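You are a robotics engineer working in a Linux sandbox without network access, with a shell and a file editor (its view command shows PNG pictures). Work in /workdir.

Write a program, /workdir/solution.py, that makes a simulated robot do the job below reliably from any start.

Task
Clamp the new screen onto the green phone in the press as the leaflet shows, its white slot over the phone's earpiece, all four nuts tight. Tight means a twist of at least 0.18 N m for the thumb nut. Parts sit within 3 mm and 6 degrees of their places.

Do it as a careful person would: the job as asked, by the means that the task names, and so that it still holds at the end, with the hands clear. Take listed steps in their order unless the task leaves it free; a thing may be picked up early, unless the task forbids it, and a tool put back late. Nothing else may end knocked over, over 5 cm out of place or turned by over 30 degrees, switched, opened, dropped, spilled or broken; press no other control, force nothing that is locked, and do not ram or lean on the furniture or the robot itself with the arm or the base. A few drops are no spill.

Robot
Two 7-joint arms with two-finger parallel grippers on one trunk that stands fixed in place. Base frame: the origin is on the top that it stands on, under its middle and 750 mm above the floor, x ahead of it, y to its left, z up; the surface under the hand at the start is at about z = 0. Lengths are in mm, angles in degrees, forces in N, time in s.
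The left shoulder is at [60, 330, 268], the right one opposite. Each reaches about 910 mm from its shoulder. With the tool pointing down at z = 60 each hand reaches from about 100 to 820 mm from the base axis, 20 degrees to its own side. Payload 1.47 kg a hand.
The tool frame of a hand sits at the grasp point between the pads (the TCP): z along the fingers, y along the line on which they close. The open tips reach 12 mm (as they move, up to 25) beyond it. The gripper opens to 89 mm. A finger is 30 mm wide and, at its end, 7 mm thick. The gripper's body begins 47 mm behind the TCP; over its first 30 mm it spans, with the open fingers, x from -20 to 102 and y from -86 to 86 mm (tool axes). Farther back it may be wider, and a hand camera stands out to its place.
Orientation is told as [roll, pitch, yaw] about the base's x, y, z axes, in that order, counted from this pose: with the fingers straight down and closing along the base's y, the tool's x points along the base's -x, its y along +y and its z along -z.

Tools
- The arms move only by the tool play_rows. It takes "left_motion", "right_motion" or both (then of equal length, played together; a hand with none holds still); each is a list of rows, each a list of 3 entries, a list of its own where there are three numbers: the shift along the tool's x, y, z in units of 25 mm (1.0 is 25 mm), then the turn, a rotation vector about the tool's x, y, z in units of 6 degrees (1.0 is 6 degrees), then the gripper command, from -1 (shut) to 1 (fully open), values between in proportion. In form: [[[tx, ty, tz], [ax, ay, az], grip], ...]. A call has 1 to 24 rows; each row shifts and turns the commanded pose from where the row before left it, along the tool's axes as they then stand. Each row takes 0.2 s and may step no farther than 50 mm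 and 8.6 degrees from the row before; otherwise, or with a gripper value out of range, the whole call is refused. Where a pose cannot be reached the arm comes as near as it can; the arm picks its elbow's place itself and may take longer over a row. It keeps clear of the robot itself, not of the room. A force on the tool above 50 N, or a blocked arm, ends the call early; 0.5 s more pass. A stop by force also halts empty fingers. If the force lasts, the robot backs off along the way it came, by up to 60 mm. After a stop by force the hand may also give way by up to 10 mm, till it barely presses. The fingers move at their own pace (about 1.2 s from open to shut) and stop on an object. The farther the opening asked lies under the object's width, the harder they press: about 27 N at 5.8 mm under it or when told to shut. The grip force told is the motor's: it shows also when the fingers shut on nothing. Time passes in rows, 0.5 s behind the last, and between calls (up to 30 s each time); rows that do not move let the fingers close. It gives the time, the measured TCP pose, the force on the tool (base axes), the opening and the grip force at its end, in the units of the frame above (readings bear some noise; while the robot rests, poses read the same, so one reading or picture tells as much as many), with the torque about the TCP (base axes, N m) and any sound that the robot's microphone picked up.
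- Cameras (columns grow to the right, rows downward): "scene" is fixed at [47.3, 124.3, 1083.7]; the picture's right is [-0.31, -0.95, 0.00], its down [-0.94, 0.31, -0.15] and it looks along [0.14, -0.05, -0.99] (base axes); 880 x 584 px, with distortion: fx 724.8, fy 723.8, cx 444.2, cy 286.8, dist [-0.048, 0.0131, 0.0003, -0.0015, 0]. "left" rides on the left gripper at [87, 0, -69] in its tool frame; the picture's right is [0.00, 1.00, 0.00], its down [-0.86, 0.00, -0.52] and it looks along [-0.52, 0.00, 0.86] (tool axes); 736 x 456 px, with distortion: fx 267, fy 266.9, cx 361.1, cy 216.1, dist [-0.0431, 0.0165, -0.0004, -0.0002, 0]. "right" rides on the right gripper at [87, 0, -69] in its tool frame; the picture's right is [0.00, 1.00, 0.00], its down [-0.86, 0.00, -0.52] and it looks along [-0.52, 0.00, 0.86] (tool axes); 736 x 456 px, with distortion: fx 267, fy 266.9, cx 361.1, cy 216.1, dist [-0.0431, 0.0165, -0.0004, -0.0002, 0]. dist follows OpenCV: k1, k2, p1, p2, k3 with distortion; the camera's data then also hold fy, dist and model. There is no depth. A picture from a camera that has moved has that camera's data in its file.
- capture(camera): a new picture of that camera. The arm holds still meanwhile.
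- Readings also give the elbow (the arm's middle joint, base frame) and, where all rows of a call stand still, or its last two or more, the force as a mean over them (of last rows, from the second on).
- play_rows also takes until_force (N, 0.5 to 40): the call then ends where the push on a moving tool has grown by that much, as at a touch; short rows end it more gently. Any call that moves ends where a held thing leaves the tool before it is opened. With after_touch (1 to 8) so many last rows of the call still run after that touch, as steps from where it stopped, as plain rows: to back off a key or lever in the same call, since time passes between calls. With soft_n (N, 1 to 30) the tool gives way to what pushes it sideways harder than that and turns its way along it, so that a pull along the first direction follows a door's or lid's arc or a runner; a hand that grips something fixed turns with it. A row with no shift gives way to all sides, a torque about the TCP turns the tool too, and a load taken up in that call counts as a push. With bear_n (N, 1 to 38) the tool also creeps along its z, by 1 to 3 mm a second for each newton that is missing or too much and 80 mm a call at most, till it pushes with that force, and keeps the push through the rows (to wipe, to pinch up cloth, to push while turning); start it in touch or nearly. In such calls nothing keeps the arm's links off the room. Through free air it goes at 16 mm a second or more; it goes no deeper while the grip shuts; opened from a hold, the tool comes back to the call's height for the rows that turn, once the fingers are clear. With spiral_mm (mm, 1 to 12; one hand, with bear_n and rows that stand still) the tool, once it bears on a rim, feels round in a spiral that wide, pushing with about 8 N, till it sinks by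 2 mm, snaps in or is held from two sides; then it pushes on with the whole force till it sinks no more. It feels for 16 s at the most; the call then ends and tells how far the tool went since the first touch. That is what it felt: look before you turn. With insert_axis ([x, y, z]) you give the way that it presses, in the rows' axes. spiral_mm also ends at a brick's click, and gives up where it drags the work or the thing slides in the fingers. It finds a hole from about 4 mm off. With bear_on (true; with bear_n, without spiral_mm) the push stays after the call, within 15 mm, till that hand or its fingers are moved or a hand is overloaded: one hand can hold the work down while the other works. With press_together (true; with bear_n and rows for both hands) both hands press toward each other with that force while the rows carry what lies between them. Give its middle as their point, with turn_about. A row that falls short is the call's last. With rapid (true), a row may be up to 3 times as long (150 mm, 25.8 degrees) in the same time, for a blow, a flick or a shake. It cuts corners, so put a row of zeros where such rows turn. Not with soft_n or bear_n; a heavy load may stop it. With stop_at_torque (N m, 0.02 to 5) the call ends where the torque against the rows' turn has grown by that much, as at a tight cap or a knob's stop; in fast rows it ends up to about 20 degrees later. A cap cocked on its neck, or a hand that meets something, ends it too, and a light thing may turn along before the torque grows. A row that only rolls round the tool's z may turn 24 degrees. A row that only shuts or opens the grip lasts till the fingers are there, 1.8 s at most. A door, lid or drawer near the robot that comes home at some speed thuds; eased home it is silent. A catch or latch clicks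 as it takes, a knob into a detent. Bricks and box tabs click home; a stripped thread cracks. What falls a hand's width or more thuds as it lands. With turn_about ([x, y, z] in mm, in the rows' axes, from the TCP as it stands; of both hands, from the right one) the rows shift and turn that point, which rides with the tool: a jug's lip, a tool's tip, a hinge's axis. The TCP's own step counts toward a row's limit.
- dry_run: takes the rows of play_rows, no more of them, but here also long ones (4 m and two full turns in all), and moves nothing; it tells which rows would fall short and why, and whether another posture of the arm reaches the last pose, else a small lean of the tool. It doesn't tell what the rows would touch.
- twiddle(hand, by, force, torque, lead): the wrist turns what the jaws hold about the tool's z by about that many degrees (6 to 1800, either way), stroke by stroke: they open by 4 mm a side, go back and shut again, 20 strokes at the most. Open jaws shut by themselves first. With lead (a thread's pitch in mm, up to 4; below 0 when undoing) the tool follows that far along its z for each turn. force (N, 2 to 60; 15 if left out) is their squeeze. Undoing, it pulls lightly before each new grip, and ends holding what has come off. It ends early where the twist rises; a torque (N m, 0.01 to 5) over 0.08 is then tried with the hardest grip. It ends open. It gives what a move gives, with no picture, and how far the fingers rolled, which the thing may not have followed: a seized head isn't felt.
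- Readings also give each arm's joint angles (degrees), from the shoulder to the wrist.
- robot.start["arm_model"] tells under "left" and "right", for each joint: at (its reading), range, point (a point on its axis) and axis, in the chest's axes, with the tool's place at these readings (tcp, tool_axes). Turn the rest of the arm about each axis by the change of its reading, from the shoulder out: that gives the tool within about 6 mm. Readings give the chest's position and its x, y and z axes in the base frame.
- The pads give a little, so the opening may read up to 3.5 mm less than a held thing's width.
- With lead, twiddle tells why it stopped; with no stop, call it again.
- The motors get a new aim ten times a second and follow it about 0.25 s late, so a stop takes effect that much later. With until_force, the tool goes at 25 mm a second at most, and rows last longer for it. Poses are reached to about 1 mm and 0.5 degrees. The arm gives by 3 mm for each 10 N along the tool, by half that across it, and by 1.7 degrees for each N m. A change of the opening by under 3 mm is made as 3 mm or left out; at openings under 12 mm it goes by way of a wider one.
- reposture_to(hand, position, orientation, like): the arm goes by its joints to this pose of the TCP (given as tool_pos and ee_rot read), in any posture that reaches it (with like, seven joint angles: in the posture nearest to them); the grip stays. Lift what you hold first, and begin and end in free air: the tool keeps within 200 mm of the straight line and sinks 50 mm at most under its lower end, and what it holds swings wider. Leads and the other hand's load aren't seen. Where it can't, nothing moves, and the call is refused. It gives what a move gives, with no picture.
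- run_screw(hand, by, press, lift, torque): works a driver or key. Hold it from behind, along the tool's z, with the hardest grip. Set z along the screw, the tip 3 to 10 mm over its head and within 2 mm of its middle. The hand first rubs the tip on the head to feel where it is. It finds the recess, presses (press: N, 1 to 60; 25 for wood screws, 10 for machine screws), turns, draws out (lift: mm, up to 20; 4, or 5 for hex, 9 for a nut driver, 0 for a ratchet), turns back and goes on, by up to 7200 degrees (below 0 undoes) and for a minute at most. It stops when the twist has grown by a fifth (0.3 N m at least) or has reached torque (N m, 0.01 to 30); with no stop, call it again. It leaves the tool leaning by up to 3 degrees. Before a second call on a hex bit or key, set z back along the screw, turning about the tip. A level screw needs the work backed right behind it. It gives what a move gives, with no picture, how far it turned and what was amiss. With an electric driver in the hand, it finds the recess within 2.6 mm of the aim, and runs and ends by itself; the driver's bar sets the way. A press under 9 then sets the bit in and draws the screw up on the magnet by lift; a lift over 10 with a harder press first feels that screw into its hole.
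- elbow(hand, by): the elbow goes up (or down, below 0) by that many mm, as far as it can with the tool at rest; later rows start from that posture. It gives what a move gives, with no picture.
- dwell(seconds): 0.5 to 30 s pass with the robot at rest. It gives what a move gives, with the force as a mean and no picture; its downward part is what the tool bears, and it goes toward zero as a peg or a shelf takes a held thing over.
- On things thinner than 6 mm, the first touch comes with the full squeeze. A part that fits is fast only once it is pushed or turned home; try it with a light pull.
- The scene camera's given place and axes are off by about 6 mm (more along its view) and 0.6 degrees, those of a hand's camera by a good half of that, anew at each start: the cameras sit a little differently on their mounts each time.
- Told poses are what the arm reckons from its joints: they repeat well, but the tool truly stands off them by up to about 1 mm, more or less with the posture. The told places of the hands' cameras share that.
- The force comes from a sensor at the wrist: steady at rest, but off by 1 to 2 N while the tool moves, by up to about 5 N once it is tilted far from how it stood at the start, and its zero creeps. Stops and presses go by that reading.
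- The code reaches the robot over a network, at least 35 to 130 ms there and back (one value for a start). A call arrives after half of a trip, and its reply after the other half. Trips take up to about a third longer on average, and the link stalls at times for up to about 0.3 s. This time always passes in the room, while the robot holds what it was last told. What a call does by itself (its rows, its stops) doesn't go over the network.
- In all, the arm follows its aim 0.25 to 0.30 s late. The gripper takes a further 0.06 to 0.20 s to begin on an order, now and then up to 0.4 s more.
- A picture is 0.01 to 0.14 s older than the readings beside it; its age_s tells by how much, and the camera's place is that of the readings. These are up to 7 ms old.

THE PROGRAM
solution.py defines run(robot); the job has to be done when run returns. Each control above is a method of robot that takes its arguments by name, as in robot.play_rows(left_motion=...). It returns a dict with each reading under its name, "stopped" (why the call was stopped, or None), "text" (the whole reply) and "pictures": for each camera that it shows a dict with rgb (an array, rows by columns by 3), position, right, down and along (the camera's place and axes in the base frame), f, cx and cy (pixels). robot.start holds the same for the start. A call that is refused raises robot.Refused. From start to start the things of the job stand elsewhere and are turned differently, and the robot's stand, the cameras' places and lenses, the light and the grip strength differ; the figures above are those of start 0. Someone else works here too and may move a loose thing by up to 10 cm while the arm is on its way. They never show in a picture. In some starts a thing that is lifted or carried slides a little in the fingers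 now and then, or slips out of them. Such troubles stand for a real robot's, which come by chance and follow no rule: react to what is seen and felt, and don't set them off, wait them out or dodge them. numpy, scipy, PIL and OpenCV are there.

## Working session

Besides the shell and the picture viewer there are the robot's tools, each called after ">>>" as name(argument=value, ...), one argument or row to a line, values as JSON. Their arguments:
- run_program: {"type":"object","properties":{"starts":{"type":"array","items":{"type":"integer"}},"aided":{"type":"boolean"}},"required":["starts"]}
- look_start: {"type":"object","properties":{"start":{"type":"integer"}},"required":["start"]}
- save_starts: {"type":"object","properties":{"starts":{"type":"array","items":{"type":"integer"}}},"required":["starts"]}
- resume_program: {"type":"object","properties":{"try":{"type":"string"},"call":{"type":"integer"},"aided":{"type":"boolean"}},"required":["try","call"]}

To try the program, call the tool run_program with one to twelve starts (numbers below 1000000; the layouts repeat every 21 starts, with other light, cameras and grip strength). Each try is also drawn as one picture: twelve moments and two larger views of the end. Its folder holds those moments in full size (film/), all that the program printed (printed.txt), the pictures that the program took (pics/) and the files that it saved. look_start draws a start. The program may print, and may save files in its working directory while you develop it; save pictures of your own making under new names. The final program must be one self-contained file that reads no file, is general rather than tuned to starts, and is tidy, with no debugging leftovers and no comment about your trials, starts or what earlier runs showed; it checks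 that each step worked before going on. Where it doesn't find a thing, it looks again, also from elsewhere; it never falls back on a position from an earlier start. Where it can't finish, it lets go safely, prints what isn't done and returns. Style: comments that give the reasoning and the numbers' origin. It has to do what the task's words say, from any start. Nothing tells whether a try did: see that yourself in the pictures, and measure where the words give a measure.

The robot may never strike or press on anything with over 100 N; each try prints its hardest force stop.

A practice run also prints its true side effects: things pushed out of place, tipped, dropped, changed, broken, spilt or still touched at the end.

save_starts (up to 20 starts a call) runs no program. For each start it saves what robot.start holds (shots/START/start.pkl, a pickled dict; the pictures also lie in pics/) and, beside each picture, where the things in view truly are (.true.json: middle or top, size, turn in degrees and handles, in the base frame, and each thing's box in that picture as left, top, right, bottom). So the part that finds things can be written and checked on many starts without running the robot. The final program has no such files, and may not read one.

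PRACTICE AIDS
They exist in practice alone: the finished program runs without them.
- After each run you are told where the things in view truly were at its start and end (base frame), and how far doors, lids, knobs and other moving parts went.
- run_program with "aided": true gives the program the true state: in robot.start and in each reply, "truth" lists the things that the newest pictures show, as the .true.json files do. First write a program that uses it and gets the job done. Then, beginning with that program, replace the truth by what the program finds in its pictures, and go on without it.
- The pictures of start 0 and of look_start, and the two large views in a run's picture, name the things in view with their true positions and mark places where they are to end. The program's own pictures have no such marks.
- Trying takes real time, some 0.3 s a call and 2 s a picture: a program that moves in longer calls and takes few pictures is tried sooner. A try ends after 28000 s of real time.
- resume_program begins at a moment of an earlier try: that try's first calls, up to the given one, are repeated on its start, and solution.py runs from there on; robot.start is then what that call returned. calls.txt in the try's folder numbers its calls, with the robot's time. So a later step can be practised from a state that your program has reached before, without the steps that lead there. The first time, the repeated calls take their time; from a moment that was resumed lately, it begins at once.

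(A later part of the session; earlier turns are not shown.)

```bash
cd /workdir && cat src/d_finding.py
```

```text
# --------------------------------------------------------------------------------------
# Finding parts: colour gives places, silhouettes give the rough pose, edges the fine one.
# --------------------------------------------------------------------------------------

COLOUR = {'press': 'teal', 'stop': 'yellow', 'pad': 'red', 'phone': 'grey', 'screen': 'grey',
          'plate': 'grey', 'bar': 'blue', 'washer': 'white', 'nut': 'yellow'}
# The screen lies on a stand and the washers on a rail, unless they have fallen; all else lies on the table.
LEVELS = {'screen': (12.0, 0.0), 'washer': (10.0, 0.0)}
# The part of the table that the arms reach, as (x from, x to, y from, y to).
TABLE = (-40.0, 740.0, -680.0, 780.0)
# The search for edges narrows through so many pixels; in a close view a mm is two or three of them.
FAR, CLOSE = (3, 2, 1.5, 1.5), (6, 4, 3, 2, 1.5, 1.5)


def grid(box, step, z=0.0):
    x, y = np.meshgrid(np.arange(box[0], box[1], step), np.arange(box[2], box[3], step), indexing='ij')
    return np.dstack([x, y, np.full(x.shape, z)])


def learn_wood(mount, views):
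    """Most of the table in front of the robot is bare, so the median tint there is the wood's."""
    points = grid((0, 470, -450, 550), 10)
    tints = []
    for view in views:
        pixels = view.pixels(points)
        tints.append(sample(view.tints, pixels)[sample(view.open_view, pixels) > 0.99])
    mount.wood = np.median(np.concatenate(tints), 0).astype(np.float32)


def top_view(views, names, box, step, z, masks=()):
    """The colours at the height z as seen from above. Near and steep views count most; glare, the
    arms and all that is far off that height show elsewhere in each view and are outvoted."""
    points = grid(box, step, z)
    total, sums = 1e-12, dict.fromkeys(names, 0.0)
    for view in views:
        pixels, ray = view.pixels(points), place_of(view.pose) - points
        weight = sample(view.open_view * (1 - view.cover(masks)), pixels) * (ray[..., 2] / norm(ray)) ** 2 / norm(ray) ** 2
        total = total + weight
        for name in names:
            sums[name] = sums[name] + weight * sample(view.colour(name), pixels)
    return {name: (sums[name] / total).astype(np.float32) for name in names}


def spots(image, wood, box, step, size, rim=6.0):
    """The best places, as (merit, x, y, yaw), for a patch of that size with wood round it.

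    The size is a length and a width, or a diameter.
    """
    half = int((np.hypot(*np.resize(size, 2)) / 2 + rim) / step) + 2
    x, y = np.mgrid[-half:half + 1, -half:half + 1] * step
    best, yaws = np.full_like(image, -1), np.zeros(image.shape, int)
    for yaw in range(0, 180, 5) if len(size) == 2 else (0,):
        cos, sin = np.cos(np.radians(yaw)), np.sin(np.radians(yaw))
        along, across = x * cos + y * sin, y * cos - x * sin
        out = (np.maximum(abs(along) - size[0] / 2, abs(across) - size[1] / 2) if len(size) == 2
               else np.hypot(x, y) - size[0] / 2)
        inside, around = out < -1, (out > 1.5) & (out < 1.5 + rim)
        # Other things round it count half as much against it as its own colour does.
        merit = (cv2.filter2D(image, -1, inside / inside.sum())
                 - cv2.filter2D((image + 1 - wood) / 2, -1, around / around.sum()))
        yaws[merit > best], best = yaw, np.maximum(merit, best)
    peaks = np.argwhere((best == ndimage.maximum_filter(best, int(1.5 * min(size) / step))) & (best > 0.25))
    found = [(best[i, j], box[0] + i * step, box[2] + j * step, yaws[i, j]) for i, j in peaks]
    return sorted(found, reverse=True)


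class Silhouette:
    """Tells for many poses of a part how well its outline covers its colour in one view."""

    def __init__(self, view, kind, colour, pose, others=(), room=20.0):
        self.view, self.camera, self.shape = view, view.pose, SHAPES[kind]
        self.corners = np.concatenate(self.shape.corners)
        self.cuts = np.cumsum([len(corners) for corners in self.shape.corners])[:-1]
        near = apply(pose, self.corners)[:, None] + room * np.r_[np.eye(3), -np.eye(3)]
        pixels = view.pixels(near).reshape(-1, 2)
        self.origin, far = pixels.min(0).clip(-300, 1000), pixels.max(0).clip(-300, 1000)
        # Some 100 pixels across are enough for a rough pose, and keep the search quick.
        self.step = max(0.7, (far - self.origin).max() / 110)
        patch = self.origin + grid((0, far[1] - self.origin[1] + 1, 0, far[0] - self.origin[0] + 1),
                                   self.step)[..., 1::-1]
        shown = view.open_view * (1 - view.cover(others)) if others else view.open_view
        self.shown = sample(shown, patch)
        self.votes = self.shown * (2 * sample(view.colour(colour), patch) - 1)
        self.area = max(self.mask(pose).sum(), 1)

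    def mask(self, pose):
        mask = np.zeros(self.votes.shape, np.uint8)
        pixels = (self.view.pixels(apply(pose, self.corners), self.camera) - self.origin) / self.step
        for piece in np.split(pixels, self.cuts):
            fill(mask, piece)
        return mask

    def merit(self, pose):
        return self.votes[self.mask(pose) > 0].sum() / self.area

    def match(self, pose):
        """The share of the part's colour inside its outline less that just outside: 1 at best."""
        mask = self.mask(pose)
        around = cv2.dilate(mask, np.ones((7, 7), np.uint8)) > cv2.dilate(mask, np.ones((3, 3), np.uint8))
        inside, outside = (self.votes[where].sum() / max(self.shown[where].sum(), 1) for where in (mask > 0, around))
        return (inside - outside) / 2


def climb(merit, pose, steps, halvings=3):
    """Improves a pose by trying the given steps (each a twist, in its own axes) to and fro."""
    best, steps = merit(pose), np.array(steps, float)
    for _ in range(halvings):
        for _ in range(8):
            before = best
            for step in np.r_[steps, -steps]:
                value = merit(pose @ twist(step))
                if value > best:
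                    best, pose = value, pose @ twist(step)
            if best == before:
                break
        steps = steps / 2
    return best, pose


def best_views(views, pose, count=4):
    """The views that show a place nearest and most from above."""
    point = place_of(pose)
    showing = [view for view in views if sample(view.open_view, view.pixels(point)[None, None])[0, 0] > 0.5]
    return sorted(showing, key=lambda view: norm(place_of(view.pose) - point))[:count]


def fit_edges(kind, pose, views, others=(), spread=(3, 3, 0, 0, 0, 4), reaches=FAR):
    """The pose near the given one that the edges ask for, and how well they agree with it."""
    sights = [Sight(view, SHAPES[kind], pose, others) for view in views]
    pose = nudged(pose, adjust(sights, lambda x: [(nudged(pose, x), None)] * len(sights), spread, reaches))
    return pose, agreement(sights, pose)


def fit_facing(kind, pose, views, others=(), spread=(3, 3, 0, 0, 0, 4), reaches=FAR):
    """Like fit_edges, but also tells a pose from its twin, which takes a fitted pose."""
    pose, edges = fit_edges(kind, pose, views, others, spread, reaches)
    return fit_edges(kind, pose @ TWINS[kind], views, others, spread) if heading(kind, pose, views) < 0 else (pose, edges)


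def fit_hopping(kind, pose, views, others, spread, hops):
    """Like fit_facing, for a rough pose that a neighbour of the same colour may have drawn aside. The fit would
    then settle on the wrong ones of a part's parallel edges, so it looks farther, and from 5 mm to each side."""
    best = fit_facing(kind, pose, views, others, spread)
    for _ in range(hops):
        if best[1] < 0.7:
            hopped = [fit_facing(kind, shift(*hop) @ best[0], views, others, spread) for hop in 5 * unit(disc(1, sides=6))]
            best = max(best, fit_facing(kind, best[0], views, others, spread, CLOSE), *hopped, key=lambda fit: fit[1])
    return best


def credit(kind, pose, views, others):
    """How far a fit's agreement is to be believed, from 0 to 1. Not at all if the part would be all but
    hidden, if it would lie inside the table or the press, if its face looks wrong, or if edges show that
    it would hide: the bare phone has the screen's outline."""
    points = apply(pose, SHAPES[kind].edges[:, :3])
    depth = max(-points[:, 2].min(), *(shape.depth(apply(inverse(place), points)) for shape, place in others
                                       if shape is SHAPES['press'] or place[2, 3] > BASE_TOP - 1))
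    own = [Sight(view, SHAPES[kind], pose, others) for view in views]
    through = [hit for k, (shape, place) in enumerate(others) if apart(place, pose)[0] < 200 for hit in hits(
        [Sight(view, shape, place, others[:k] + others[k + 1:], (SHAPES[kind], pose)) for view in views], place)]
    face = face_match(kind, pose, views) if COLOUR[kind] == 'grey' else 1
    # A few hidden edges may happen to run along the part's own.
    showing = sum(through) / (len(through) + 5 + sum(len(sight.points) for sight in own) / 6)
    return (ramp(max((sight.share for sight in own), default=0), 0.2, 0.45) * ramp(depth, 5, 3)
            * ramp(showing, 0.55, 0.3) * ramp(face, 0.1, 0.4))


def fit_lying(kind, pose, views):
    """Fits a part that lies level near `pose`; gives its pose and a grade from 0 to 1."""
    views = best_views(views, pose)
    if not views:
        return pose, 0.0
    outlines = [Silhouette(view, kind, COLOUR[kind], pose) for view in views]

    def merit(pose):
        return sum(outline.merit(pose) for outline in outlines)

    seeds = [pose]
    if kind == 'stop':
        # Its colour gives only the middle of its area, which lies 5 mm along each arm from the socket.
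        seeds = sorted((pose @ turn(z=yaw) @ shift(5, 5) for yaw in range(0, 360, 20)), key=merit)[-4:]
    steps = [(3, 0, 0, 0, 0, 0), (0, 3, 0, 0, 0, 0)]
    if kind not in ('nut', 'washer'):
        steps.append((0, 0, 0, 0, 0, 10 if kind == 'stop' else 3))
    pose = max((climb(merit, seed, steps) for seed in seeds), key=lambda pair: pair[0])[1]
    # Until the cameras are calibrated, their pictures disagree by more than edges can bridge.
    if views[0].mount.known:
        pose, edges = fit_facing(kind, pose, views)
    else:
        pose, edges = pose @ TWINS[kind] if heading(kind, pose, views) < 0 else pose, 1.0
    colour = np.mean([outline.match(pose) for outline in outlines])
    return pose, max(colour, 0) ** 2 * edges


def patch_means(views, image, pose, outline, z):
    """The mean of image(view) over the middle of an oblong on a part, for each view that shows it."""
    spread = np.linspace(0.2, 0.8, 5)
    low, high = outline.min(0), outline.max(0)
    points = apply(pose, at_height(low + (high - low) * list(itertools.product(spread, spread)), z))
    means = []
    for view in views:
        pixels = view.pixels(points)[None]
        shown = sample(view.open_view, pixels) * (unit(place_of(view.pose) - points[12]) @ pose[:3, 2] > 0.2)
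        means.append((sample(image(view), pixels) * shown).sum() / shown.sum() if shown.mean() > 0.6 else np.nan)
    return np.array(means)


def face_match(kind, pose, views):
    """How much the upper face looks like that kind's, from 0 to 1."""
    def share(name, outline, pick=np.median):
        means = patch_means(views, lambda view: view.colour(name), pose, outline, HEIGHT[kind])
        return pick(means[means >= 0]) if (means >= 0).any() else 0.0

    if kind == 'phone':
        return max(share('orange', BATTERY), share('dark', oblong(4, 50, at=(49.5, 0)))) * share('light', PANEL)
    if kind == 'plate':
        return min(share('light', oblong(16, 50, at=(x, 0))) for x in (-56, -32, 0, 32, 56)) ** 2
    # Glass glares in some views, but not in all.
    return share('dark', oblong(100, 50), max)


def strip_mark(kind, pose, views):
    """The phone's earpiece and the screen's slot are pale strips on black at the part's +x end. This is
    by how much such a strip stands out from both of its sides, as a logarithm of the light."""
    middle, *sides = (np.log(0.004 + patch_means(views, lambda view: view.light[..., 1].copy(), pose,
                                                 oblong(1.5, 18, at=(x, 0)), HEIGHT[kind]))
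                      for x in (57.8, 52.0, 63.0))
    rise = middle - np.maximum(*sides)
    return max([0.0, *rise[rise == rise]])


def chamfer_mark(kind, pose, views):
    """How well the inner edges of a stop's arms lie in their places, from 0 to 10. The chamfer
    shifts them by a mm or two, which only close views show."""
    marks = []
    for view in (view for view in views if norm(place_of(view.pose) - place_of(pose)) < 330):
        fitted = fit_edges(kind, pose, [view], (), (1, 1, 0, 0, 0, 1.5))[0]
        sight = Sight(view, SHAPES[kind], fitted)
        if len(sight.points):
            sight.seek(fitted, None, 2.5)
            inner = (sight.points[:, :2] < -5).all(1) & (abs(sight.ways[:, 2]) < 0.5) & (sight.weight > 0)
            marks.extend((np.exp(-(sight.misses(fitted, None) / 0.7) ** 2) * sight.weight)[inner])
    return 10 * sum(marks) / (len(marks) + 5)


# Wrong ways round in which a part has the same outline: end for end, or a stop on its head.
TWINS = {'phone': turn(z=180), 'screen': turn(z=180), 'stop': shift(z=HEIGHT['stop']) @ turn(z=90) @ turn(x=180)}


def heading(kind, pose, views):
    """About 3 if the views show the part in this pose, about -3 if in its twin, and 0 if they don't tell."""
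    mark = chamfer_mark if kind == 'stop' else strip_mark
    return mark(kind, pose, views) - mark(kind, pose @ TWINS[kind], views) if kind in TWINS else 0.0


SIZES = {'teal': (190, 130), 'red': (132, 62), 'grey': (132, 62), 'blue': (124, 24), 'yellow': (27,), 'white': (20,)}


def candidates(kinds, views, step=2.0):
    """All places on the table that look like one of these kinds, as (grade, kind, pose), best first."""
    names = {COLOUR[kind] for kind in kinds}
    top = top_view(views, names | {'wood'}, TABLE, step, 9.0)
    found = []
    for name in names:
        for _, x, y, yaw in spots(top[name], top['wood'], TABLE, step, SIZES[name])[:12 if len(SIZES[name]) == 1 else 6]:
            rivals = []
            for kind, level in ((kind, level) for kind in COLOUR if COLOUR[kind] == name for level in LEVELS.get(kind, (0,))):
                pose, grade = fit_lying(kind, upright(x, y, yaw, level), views)
                if name == 'grey':
                    grade *= face_match(kind, pose, best_views(views, pose))
                rivals.append((grade, kind, pose))
            found.append(max(rivals, key=lambda rival: rival[0]))
    return sorted((entry for entry in found if entry[1] in kinds), key=lambda entry: -entry[0])


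def choose(found, wanted, least=0.15):
    """The best candidates, as many of each kind as `wanted` says, and none on another."""
    chosen = []
    for grade, kind, pose in sorted(found, key=lambda entry: entry[1] != 'press'):
        above = place_of(pose)[None] * (1, 1, 0)
        if (grade > least and sum(kind == taken for taken, _ in chosen) < wanted[kind] and not hidden_by(
                [(SHAPES[k], p) for k, p in chosen], above[0] + (0, 0, 500), above + (0, 0, 0.5)).any()):
            chosen.append((kind, pose))
    return chosen


# The directions, in a part's own axes, that can point up once it has tumbled and come to rest: the faces of
# its hull that have its weight over them. The other parts are too flat to stay on anything but a face,
# unless they lean on the press.
LEANING = ((0, 0.7, 1), (0, 1.7, 1), (0, 6, 1), (0.5, 0, 1), (0, 0.7, -1))
RESTS = {'nut': ((0, 0, 1), (0, 0, -1), (1, 0, 0), (1, 0, 1)), 'bar': ((0, 0, 1), (0, 1, 0)), 'washer': ((0, 0, 1), (0, 1, 0)),
         'stop': ((0, 0, 1), (0, 0, -1), (1, 0, 0), (0, 1, 0), (-1, 0, 0), (0, -1, 0), (1, 1, 0), (-16, 7, 0), (7, -16, 0))}


def fit_fallen(kind, places, views, others, alike):
    """Fits a part that may have fallen, as (grade, pose): it lies at one of the places in any attitude, or
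    is propped up near them. `alike` are those of the other things that have its colour."""
    views = best_views(views, places[0])
    leaning = any(shape is SHAPES['press'] and norm(place_of(pose) - place_of(places[0])) < 150 for shape, pose in others)
    outlines = [Silhouette(view, kind, 'sought', places[0], alike, 70 if leaning and kind in FLAT else 30) for view in views]

    def merit(pose):
        return sum(outline.merit(pose) for outline in outlines)

    rough, steps = [], np.diag((3, 3, 3, 6, 3, 3) if kind in FLAT else (3, 3, 3, 8, 8, 8))
    ups = RESTS.get(kind, ((0, 0, 1),)) + LEANING * (leaning and kind != 'stop')
    for place, rest in itertools.product(places, (lying(kind, up) for up in ups)):
        def merit_at(place, rest=rest):
            return merit(place @ rest)
        seeds = sorted((place @ turn(z=yaw) for yaw in range(0, 360, 20)), key=merit_at)[-4:]
        value, seed = max((climb(merit_at, seed, steps[[0, 1, 5]]) for seed in seeds), key=lambda pair: pair[0])
        rough.append((value, seed @ rest))
    fits, corners = [], np.concatenate(SHAPES[kind].corners)
    for rank, (_, pose) in enumerate(sorted(rough, key=lambda pair: -pair[0])[:6]):
        level, level_edges = fit_hopping(kind, pose, views, others, (3, 3, 0, 0, 0, 4), 2 * (rank == 0))
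        free, free_edges = fit_hopping(kind, climb(merit, pose, steps)[1], views, others, (3, 3, 3, 6, 6, 4), 2 * (rank == 0))
        # With all six numbers free a fit is less sure, so it has to be clearly different and better.
        same = abs(apply(free, corners) - apply(level, corners))[:, 2].max() < 2.5
        fits += [(level_edges, level), (0.9 * free_edges * (not same), free)]
    return max(((edges * credit(kind, pose, views, others), pose) for edges, pose in sorted(fits, key=lambda fit: -fit[0])[:4]),
               key=lambda fit: fit[0])


def calibrate(mounts, views, things, reaches):
    """Fits the cameras' mounts and the places of things, each a (kind, pose), to all views at once.

    The spreads are those of the robot's description: a camera sits some mm and a third of a
    degree off its told place, more along its view, and an arm stands off by up to a millimetre.
    Pictures can't tell an arm's height from its camera's place along the view, so that is taken as told.
    """
    sights = [(k, Sight(view, SHAPES[kind], pose)) for k, (kind, pose) in enumerate(things)
              for view in views if view.within(view.pixels(place_of(pose)))]
    sights = [(k, sight) for k, sight in sights if sight.share > 0.6]
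    first = 9 * len(mounts)

    def state(x):
        return ({mount: (mount.arm @ shift(*x[9 * i + 6:9 * i + 9]), mount.camera @ twist(x[9 * i:9 * i + 6]))
                 for i, mount in enumerate(mounts)},
                [pose @ upright(*x[first + 3 * k:first + 3 * k + 3]) for k, (_, pose) in enumerate(things)])

    def poses(x):
        fitted, places = state(x)
        cameras = {view: fitted[view.mount][0] @ view.told @ fitted[view.mount][1] for view in views}
        return [(places[k], cameras[sight.view]) for k, sight in sights]

    spread = [4, 4, 7, 0.5, 0.5, 0.5, 0.7, 0.7, 0] * len(mounts) + [5, 5, 5] * len(things)
    fitted, places = state(adjust([sight for _, sight in sights], poses, spread, reaches))
    for mount in mounts:
        mount.arm, mount.camera = fitted[mount]
        mount.known = True
    return [(kind, pose) for (kind, _), pose in zip(things, places)]
```

```bash
cd /workdir && cat src/g_plans.py
```

```text
# --------------------------------------------------------------------------------------
# Plans: which hand takes a part, by which grasp, and along which way it is carried.
# --------------------------------------------------------------------------------------

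WIDTH = {'stop': 32, 'pad': 62, 'phone': 64, 'screen': 61, 'plate': 62, 'bar': 24, 'washer': 20, 'nut': 28}
# The parts that are stacked between the stops, and all the long flat ones.
STACK = ('pad', 'phone', 'screen', 'plate')
FLAT = (*STACK, 'bar')
# How high the fingertips are over a part's underside. The screen and the washers are so thin that
# the tips reach past them, beside the stand and the rail.
TIPS = {'stop': 4.0, 'pad': 1.5, 'phone': 1.5, 'screen': -2.7, 'plate': 2.0, 'bar': 2.5, 'washer': -1.5, 'nut': 4.0}
# The fingers close on the middle of a part's sides, or of a nut's rim.
GRIP_HEIGHT = {**{kind: height / 2 for kind, height in HEIGHT.items()}, 'nut': 11.0}
# A carried part stays this high: over every loose thing (19 mm), and over the studs at the press.
CARRY, OVER_STUDS = 28.0, STUD_TOP + 9
# The height at which a part that comes down first meets the press: a peg, the stops or the studs.
ENTRY = {'stop': PEG_TOP, **dict.fromkeys(STACK, BASE_TOP + HEIGHT['stop']), **dict.fromkeys(('bar', 'washer', 'nut'), STUD_TOP)}
# The studs are M8, and a nut that is set on one stands this far over its seat.
PITCH, THREAD = 1.25, 8.5


class Part:
    def __init__(self, kind, pose):
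        self.kind, self.pose = kind, pose
        # `fast` is for a screen that was rubbed into its rim, a nut that proved tight, and a stop that was checked at last.
        self.seat, self.snug, self.fast = None, False, False
        # How often it was laid down and pushed, and whether it has proved to lie so that it can't be grasped.
        self.relays, self.pushes, self.stubborn = 0, 0, False

    @property
    def thing(self):
        return SHAPES[self.kind], self.pose


# `tool` and `width` tell how a part is held, `onset` and `span` how the fingers close on it: the same, unless it swings as they do.
Grasp = collections.namedtuple('Grasp', 'tool width onset span cost plain bearing')
Pick = collections.namedtuple('Pick', 'cost key grasp opening posture')
Plan = collections.namedtuple('Plan', 'cost key arm part grasp opening posture goal seat')


def drop_gap(kind):
    """Tips that reach past a thin part stop short of what it is laid on, and it falls the rest."""
    return {'screen': 5.0, 'washer': 2.0}.get(kind, 0.0)


def tipped(pose):
    """Whether a part lies on its side or its head; from under 40 degrees a nut falls back on its foot."""
    return pose[2, 2] < np.cos(np.radians(40))


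def on_support(kind, pose):
    return kind in LEVELS and abs(pose[2, 3] - LEVELS[kind][0]) < 0.01 and lean_of(pose) < 0.1


def propped(kind, pose):
    """Whether a part has fallen on something, or leans on it."""
    return not on_support(kind, pose) and (lean_of(pose) > 2 or lowest_point(kind, pose) > 1)


def lowest_tip(tips, width):
    """The height of the fingers' lowest corner, `tips` being the pose of the point between their ends."""
    return apply(tips, at_height(oblong(30, width + 15), 0))[:, 2].min()


def pinches(kind, pose, rail_yaw, past):
    """Where the fingers can close on a part, as (x, y, yaw, width, cost, the leans allowed) in its own frame."""
    # A leaning pad holds a thin part by one corner only.
    most = 60 if HEIGHT[kind] > 10 else 30 if HEIGHT[kind] > 5 else 0
    leans = range(-most, most + 1, 15)
    if kind == 'stop':
        # In line with an arm, from its end to the socket's outer face; across the corners; and across an
        # arm's end, where the fingers have to keep off the other arm: set back, or leaning in from outside.
        return [(-3.5, -8, 90, 32, 0, leans), (-8, -3.5, 0, 32, 0, leans),
                (-4, -4, 45, 33.9, 1, leans), (-11.5, -11.5, 135, 35.4, 1.5, leans),
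                (-3.5, -27, 0, 9, 2.5, (0,)), (-27, -3.5, 90, 9, 2.5, (0,)),
                (-3.5, -19, 0, 9, 1, (45, 60)), (-19, -3.5, 90, 9, 1, (-45, -60))]
    if kind == 'screen' and not past:
        # The pads end 1.5 mm short of the tips. On a flat top only a corner of them gets down to the
        # screen's edge, as the tips are rounded there; and a corner holds it only at its middle.
        return [(0, 0, 90, WIDTH[kind], -1, (30, -30)), (0, 0, 90, WIDTH[kind], 1, (15, -15, 45, -45)),
                *((x, 0, 90, WIDTH[kind], 5 * (lean_of(pose) < 3), (0,)) for x in (0, 25, -25))]
    if kind not in ('washer', 'nut'):
        return [(x, 0, 90, WIDTH[kind], abs(x) / 12, leans) for x in (0, 10, -10, 25, -25, 42, -42, 56, -56)]
    level = np.degrees(np.arctan2(pose[2, 1], pose[2, 0])) + 90
    if lean_of(pose) > 40:
        yaws = [level]
    elif on_support(kind, pose):
        yaws = [rail_yaw - yaw_of(pose) + 90]
    else:
        yaws = np.arange(0, 180, 30) + level * (lean_of(pose) > 4)
    return [(0, 0, yaw, WIDTH[kind], 0, leans) for yaw in yaws]


def finger_places(kind, width, lean, room):
    """Where the tips can be, as (aside, depth, cost), from a point on the part that is `room` over the floor."""
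    if not lean:
        # Taken by its upper half or with the fingers set aside, a part needs less room, but may slide less before it falls.
        deep = GRIP_HEIGHT[kind] - TIPS[kind]
        return ([(0, deep, 0)] + [(0, GRIP_HEIGHT[kind] - HEIGHT[kind] / 2, 1.5)] * int(HEIGHT[kind] > 6)
                + [(aside, deep, 2) for aside in (10, -10) if kind in ('stop', 'nut', 'washer') and width > 10])
    # Leaning about the closing axis keeps the pads flat on the part, but lowers one corner of the tips. That
    # corner goes under the point, so that the point is well within the pads; or, to save room, it stays behind.
    sine, cosine = np.sin(np.radians(abs(lean))), np.cos(np.radians(lean))
    depth = min(5, room / (sine + cosine))
    return ([(np.sign(lean) * max(15 - (room - depth * cosine) / sine, 0), depth, abs(lean) / 12)] * (width > 10)
            + [(0, 0, abs(lean) / 12 + 1)] * (kind == 'stop'))


def grasps(kind, pose, rail_yaw, past):
    """The tool's poses in the part's frame, with the tips reaching past a thin part or not. Only plain ones, square to a
    level part, are sure enough for the press; the others are for getting a part out of a tight place or back on its feet."""
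    floor = max(lowest_point(kind, pose), 0) + (TIPS[kind] if past else np.clip(TIPS[kind], 0.7, 1.5))
    bearing = TIPS[kind] < 0 and not past and lean_of(pose) < 3
    found = []
    for (x, y, yaw, width, cost, leans), way in itertools.product(pinches(kind, pose, rail_yaw, past), (1, -1)):
        closing = way * (pose @ turn(z=yaw))[:3, 0]
        down = -pose[:3, 2] * np.sign(pose[2, 2]) if lean_of(pose) < 40 else unit(closing * closing[2] - (0, 0, 1))
        pinch = frame(apply(pose, (x, y, GRIP_HEIGHT[kind])), np.c_[np.cross(closing, down), closing, down])
        for lean in way * np.array(leans) if abs(closing[2]) < 0.65 and (len(leans) > 2 or not tipped(pose)) else ():
            for aside, depth, extra in finger_places(kind, width, lean, pinch[2, 3] - floor):
                tips = pinch @ turn(y=lean) @ shift(aside, 0, depth)
                tips = raised(tips, max(floor - lowest_tip(tips, width), 0))
                # Raised clear of the table, the pads must still cover a third of the part's sides.
                if (inverse(tips) @ pinch)[2, 3] < HEIGHT[kind] / 6:
                    square = lean == aside == 0 or kind == 'screen'
                    plain = square and abs(x) < 28 and yaw % 90 * (kind == 'stop') == 0 and pose[2, 2] > 0.998
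                    tool = inverse(pose) @ tips @ shift(z=-tip_reach(width))
                    found.append(Grasp(tool, width, tool, width, cost + extra, plain, bearing))
    return found


def face_grasps(kind, pose):
    """A flat part that has fallen on its edge, or against the studs, stands too steeply for the fingers to get at its
    lower edge. They take it by its faces, up to 14 mm down from its upper edge. The hand may stand up to 36 degrees
    steeper than the part, which then swings in line with the fingers."""
    found, half, width, depth = [], SHAPES[kind].corners[0].max(0), HEIGHT[kind], min(14, 0.4 * WIDTH[kind])
    for out in np.array([(1, 0, 0), (-1, 0, 0), (0, 1, 0), (0, -1, 0)]) if kind not in ('nut', 'stop') else ():
        along = np.cross((0, 0, 1), out)
        for share, cant in itertools.product((0, 0.25, -0.25, 0.5, -0.5), (0, 18, 36)) if pose[2, :3] @ out > 0.35 else ():
            middle = frame((out + share * along + (0, 0, 0.5)) * half - depth / 2 * out, np.c_[-along, (0, 0, 1), -out])
            span = width / np.cos(np.radians(cant)) + depth * np.tan(np.radians(cant))
            for roll in (0, 180):
                tool = turn(z=roll) @ shift(z=depth / 2 - tip_reach(width))
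                onset = middle @ turn(x=cant * np.sign(pose[2, 2])) @ tool
                if (pose @ onset)[2, 2] < -0.45:
                    found.append(Grasp(middle @ tool, width, onset, span, 2 + 3 * abs(share) + cant / 12, False, False))
    return found


def pick_options(arm, part, room, rail_yaw, plain):
    """The grasps that the arm can make, the easiest first."""
    # A thin part that has fallen on something may have room under its edges, as on its stand.
    depths = {on_support(part.kind, part.pose), TIPS[part.kind] < 0 and lowest_point(part.kind, part.pose) > 3}
    offered = [grasp for past in depths for grasp in grasps(part.kind, part.pose, rail_yaw, past)] + face_grasps(part.kind, part.pose)
    open_grasps = {k: grasp for k, grasp in enumerate(offered) if grasp.plain or not plain}
    fitting = []
    # The fingers come in with 6 mm of play on each side, or with less where neighbours are close.
    for (play, cost), span in itertools.product(((6, 0), (3, 1.5), (2, 4)), {grasp.span for grasp in open_grasps.values()}):
        keys = [k for k, grasp in open_grasps.items() if grasp.span == span]
        tools = np.reshape([part.pose @ open_grasps[k].onset for k in keys], (-1, 4, 4))
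        for k in itertools.compress(keys, room.fits(tools, span, play, tight=play < 3)):
            grasp = open_grasps.pop(k)
            fitting.append((grasp.cost + cost, k, grasp, span + 2 * play))
    if not fitting:
        return []
    postures, strains = arm.approaches(np.array([part.pose @ grasp.onset for _, _, grasp, _ in fitting]))
    spot = tuple((place_of(part.pose) // 20).tolist())
    return sorted((Pick(cost + strain, (arm.side, spot, k, plain), grasp, opening, posture)
                   for (cost, k, grasp, opening), posture, strain in zip(fitting, postures, strains) if strain < np.inf),
                  key=lambda pick: pick.cost)


def pair_up(arm, part, picks, goals_for, room, seated):
    """Plans that join each pick with those of its goals, each a (seat, part's pose, cost), that the same hand can reach."""
    pairs = [(pick, goal) for pick in picks for goal in goals_for(pick.grasp)]
    tools = np.array([raised(pose, drop_gap(part.kind) * seated) @ pick.grasp.tool for pick, (_, pose, _) in pairs])
    widths, free = np.array([pick.grasp.width for pick, _ in pairs]), np.zeros(len(pairs), bool)
    for width in set(widths):
        free[widths == width] = room.fits(tools[widths == width], width, 5, tight=seated)
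    fitting = np.flatnonzero(free)
    if not len(fitting):
        return []
    # Many pairs end in the same pose of the tool.
    _, first, same = np.unique(tools[fitting].reshape(-1, 16).round(2), axis=0, return_index=True, return_inverse=True)
    postures, strains = arm.approaches(tools[fitting][first])
    return [Plan(pick.cost + cost + strains[k] + norm(place_of(pose) - place_of(part.pose)) / 500
                 + abs(postures[k, 6] - pick.posture[6]) / 300 + 0.5 * arm.parked,
                 pick.key, arm, part, pick.grasp, pick.opening, pick.posture, pose, seat)
            for (pick, (seat, pose, cost)), k in zip((pairs[i] for i in fitting), same.ravel()) if strains[k] < np.inf]


def find_way(plan, room):
    """The tool's poses from a plan's grasp to straight over its goal; or None.

    The way is as low as the room allows, and over bare wood where it can be, so that a part that falls does no harm.
    """
    arm, width, start, end = plan.arm, plan.grasp.width, plan.part.pose @ plan.grasp.onset, plan.goal @ plan.grasp.tool
    load, shares = apply(inverse(plan.grasp.tool), underside(plan.part.kind)), np.linspace(0, 1, 49)
    last_height = CARRY if plan.seat is None else ENTRY[plan.part.kind] + 9
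    # A hand that has ducked under something first backs out.
    backing = np.array([backed(start, by) for by in np.linspace(0, HOVER, 11)])
    backing = backing[:1 + np.argmax(room.clearance(backing, width, load, closely=True) > -20)]
    start = backing[-1]
    yaw = yaw_of(end @ inverse(start))
    rest = untwist(inverse(turn(z=yaw) @ start) @ end) * (0, 0, 0, 1, 1, 1)
    line = place_of(end) - place_of(start)
    aside = unit(np.cross((0, 0, 1), line))
    ways = []
    # The hand turns the short or the long way round, at any stage of a straight or a bowed way.
    for total, (early, late), bow in itertools.product((yaw, yaw - np.copysign(360, yaw)),
                                                       ((0, 1), (0.4, 1), (0, 0.6), (0.35, 0.65)),
                                                       (0, 35, -35, 70, -70, 110, -110, 170, -170, 260, -260)):
        turned = ramp(shares, early, late)
        poses = np.tile(np.eye(4), (len(shares), 1, 1))
        poses[:, :3, :3] = (Rotation.from_rotvec(np.outer(turned, (0, 0, total)), degrees=True).as_matrix() @ start[:3, :3]
                            @ Rotation.from_rotvec(np.outer(turned, rest[3:]), degrees=True).as_matrix())
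        poses[:, :3, 3] = place_of(start) + np.outer(shares, line) + np.outer(4 * bow * shares * (1 - shares), aside)
        lowest = (poses[:, 2, :3] @ load.T).min(1) + poses[:, 2, 3]
        run = np.r_[0, norm(np.diff(poses[:, :2, 3], axis=0)).cumsum()]
        # Where the part starts from, it may be closer to things than it is allowed to come on its way.
        need = 8 - room.clearance(poses, width, load)
        need[run < 12] = 8 - room.clearance(poses[run < 12], width, load, closely=True)
        heights = poses[:, 2, 3] + np.maximum(need, CARRY - lowest)
        heights[-1] = max(heights[-1], poses[-1, 2, 3] + last_height - lowest[-1])
        heights = (ndimage.maximum_filter1d(heights, 3) - abs(run[:, None] - run)).max(1)
        lowest, poses[:, 2, 3] = lowest + heights - poses[:, 2, 3], heights
        if lowest.max() < 190:
            over_things = (heights_at(room.wide, placed(load, poses)) > 0).mean(1)[1:] @ np.diff(run)
            ways.append((run[-1] / 300 + over_things / 25 + abs(total) / 180 + (late - early < 1) / 10
                         + lowest.mean() / 15 + lowest.max() / 60, poses))
    if not ways:
        return None
    costs, ways = map(np.array, zip(*sorted(ways, key=lambda way: way[0])))
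    # Follow each way with the joints, from the grasp to the part's goal.
    joints, worst = np.tile(plan.posture, (len(ways), 1)), np.zeros(len(ways))
    for poses in [*np.swapaxes(ways, 0, 1)[::2], np.tile(end, (len(ways), 1, 1))]:
        joints, reached = arm.links.solve(poses, joints, 4)
        worst = np.maximum(worst, np.where(reached, arm.links.strain(joints, arm.strangers), np.inf))
    best = (costs + worst).argmin()
    if worst[best] == np.inf:
        return None
    kept = [*backing[1:], ways[best, 0]]
    for pose, following in zip(ways[best, 1:], ways[best, 2:]):
        distance, angle = apart(kept[-1], following)
        if distance > 28 or angle > 7.5:
            kept.append(pose)
    return kept + [ways[best, -1]]


def layings(part, grasp, as_it_is):
    """The attitudes, each with a cost, in which to let go of a part on the table.

    The hand turns a tipped part about the closing axis, by a quarter turn at most: from its head to its
    side, or from its side to its foot. It needn't go quite all the way, as the part falls the rest. One that
    is held by its faces is set on its far edge, and sinks on its back as the fingers draw out.
    """
    up, own_z = part.pose[2, :3], np.array((0, 0, 1))
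    side = np.cross(own_z, grasp.tool[:3, 1])
    if norm(side) < 0.1:
        ups = [(own_z - np.tan(np.radians(short)) * grasp.tool[:3, 2], short / 12 - 2.5) for short in (30, 40, 50)]
    elif not tipped(part.pose):
        ups = [(own_z, 0)]
    elif as_it_is:
        ups = [(up, 0)]
    elif up[2] < -0.7:
        ups = [(way * side - np.tan(np.radians(short)) * own_z, short / 12) for way in (1, -1) for short in (0, 14)]
    else:
        ups = [(own_z + np.tan(np.radians(short)) * np.sign(up @ side) * side, short / 12) for short in (0, 14, 28)]
    for up, cost in ups:
        pose = lying(part.kind, up)
        # Where a fingertip touches first, the part drops the rest.
        drop = max(0.7 - lowest_tip(pose @ grasp.tool @ shift(z=tip_reach(grasp.width)), grasp.width), 0)
        if drop < 5 and lean_of(pose @ grasp.tool) < 63 and (pose @ grasp.tool)[2, 2] < 0:
            yield raised(pose, drop), cost + drop / 4 * tipped(part.pose)


def slides(kind, pose, room):
    """The shifts that take a part to bare wood: first those that end with room for the fingers, go
    downhill and cross least. None runs it further into anything."""
    points, level = underside(kind) * (1, 1, 0), upright(*place_of(pose)[:2], yaw_of(pose))
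    roomy = np.r_[points, points * (1, 1 + 20 / WIDTH[kind], 0)]
    found = []
    for way in unit(disc(1)):
        poses = np.array([shift(*by * way) @ level for by in range(0, 190, 5)])
        under = heights_at(room.near, placed(points, poses)).mean(1)
        taller = (heights_at(room.wide, placed(points, poses)) > apply(pose, points)[:, 2].max() + 2).mean(1)
        for cramped, (heights, outline) in enumerate(((room.wide, roomy), (room.near, roomy), (room.bare, points))):
            # The part lags behind the fingers, and what it leans on may come along: it goes 20 mm farther than it must.
            clear = np.convolve(room.headroom(heights, outline, poses) >= 0, np.ones(5))[:len(poses)] == 5
            steps = clear.argmax()
            if steps and under[:steps].max() < under[0] + 1 and taller[:steps].max() < taller[0] + 0.04:
                found.append((60 * cramped + under[:steps].sum() + steps - 40 * way @ pose[:2, 2], 5 * steps * way))
    return [shift(*by) for _, by in sorted(found, key=lambda entry: entry[0])]


def free_spots(kind, heights, start, end, shoulders):
    """Places on bare wood with room for a part and the fingers, those with the least detour first.

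    They keep 280 mm from the shoulders: nearer to its own foot, an arm has to contort itself.
    """
    free = ((ndimage.distance_transform_edt(heights <= 0) * CELL > WIDTH[kind] / 2 + 22)
            & (ndimage.distance_transform_edt(heights <= STUD_TOP) * CELL > 100))
    spots = CELLS[free][:, :2]
    spots = spots[np.all([norm(spots - shoulder[:2]) > 280 for shoulder in shoulders], 0)]
    spots = spots[np.argsort(norm(spots - start[:2, 3]) + norm(spots - end[:2, 3]))]
    while len(spots):
        yield spots[0]
        spots = spots[norm(spots - spots[0]) > 45]
```

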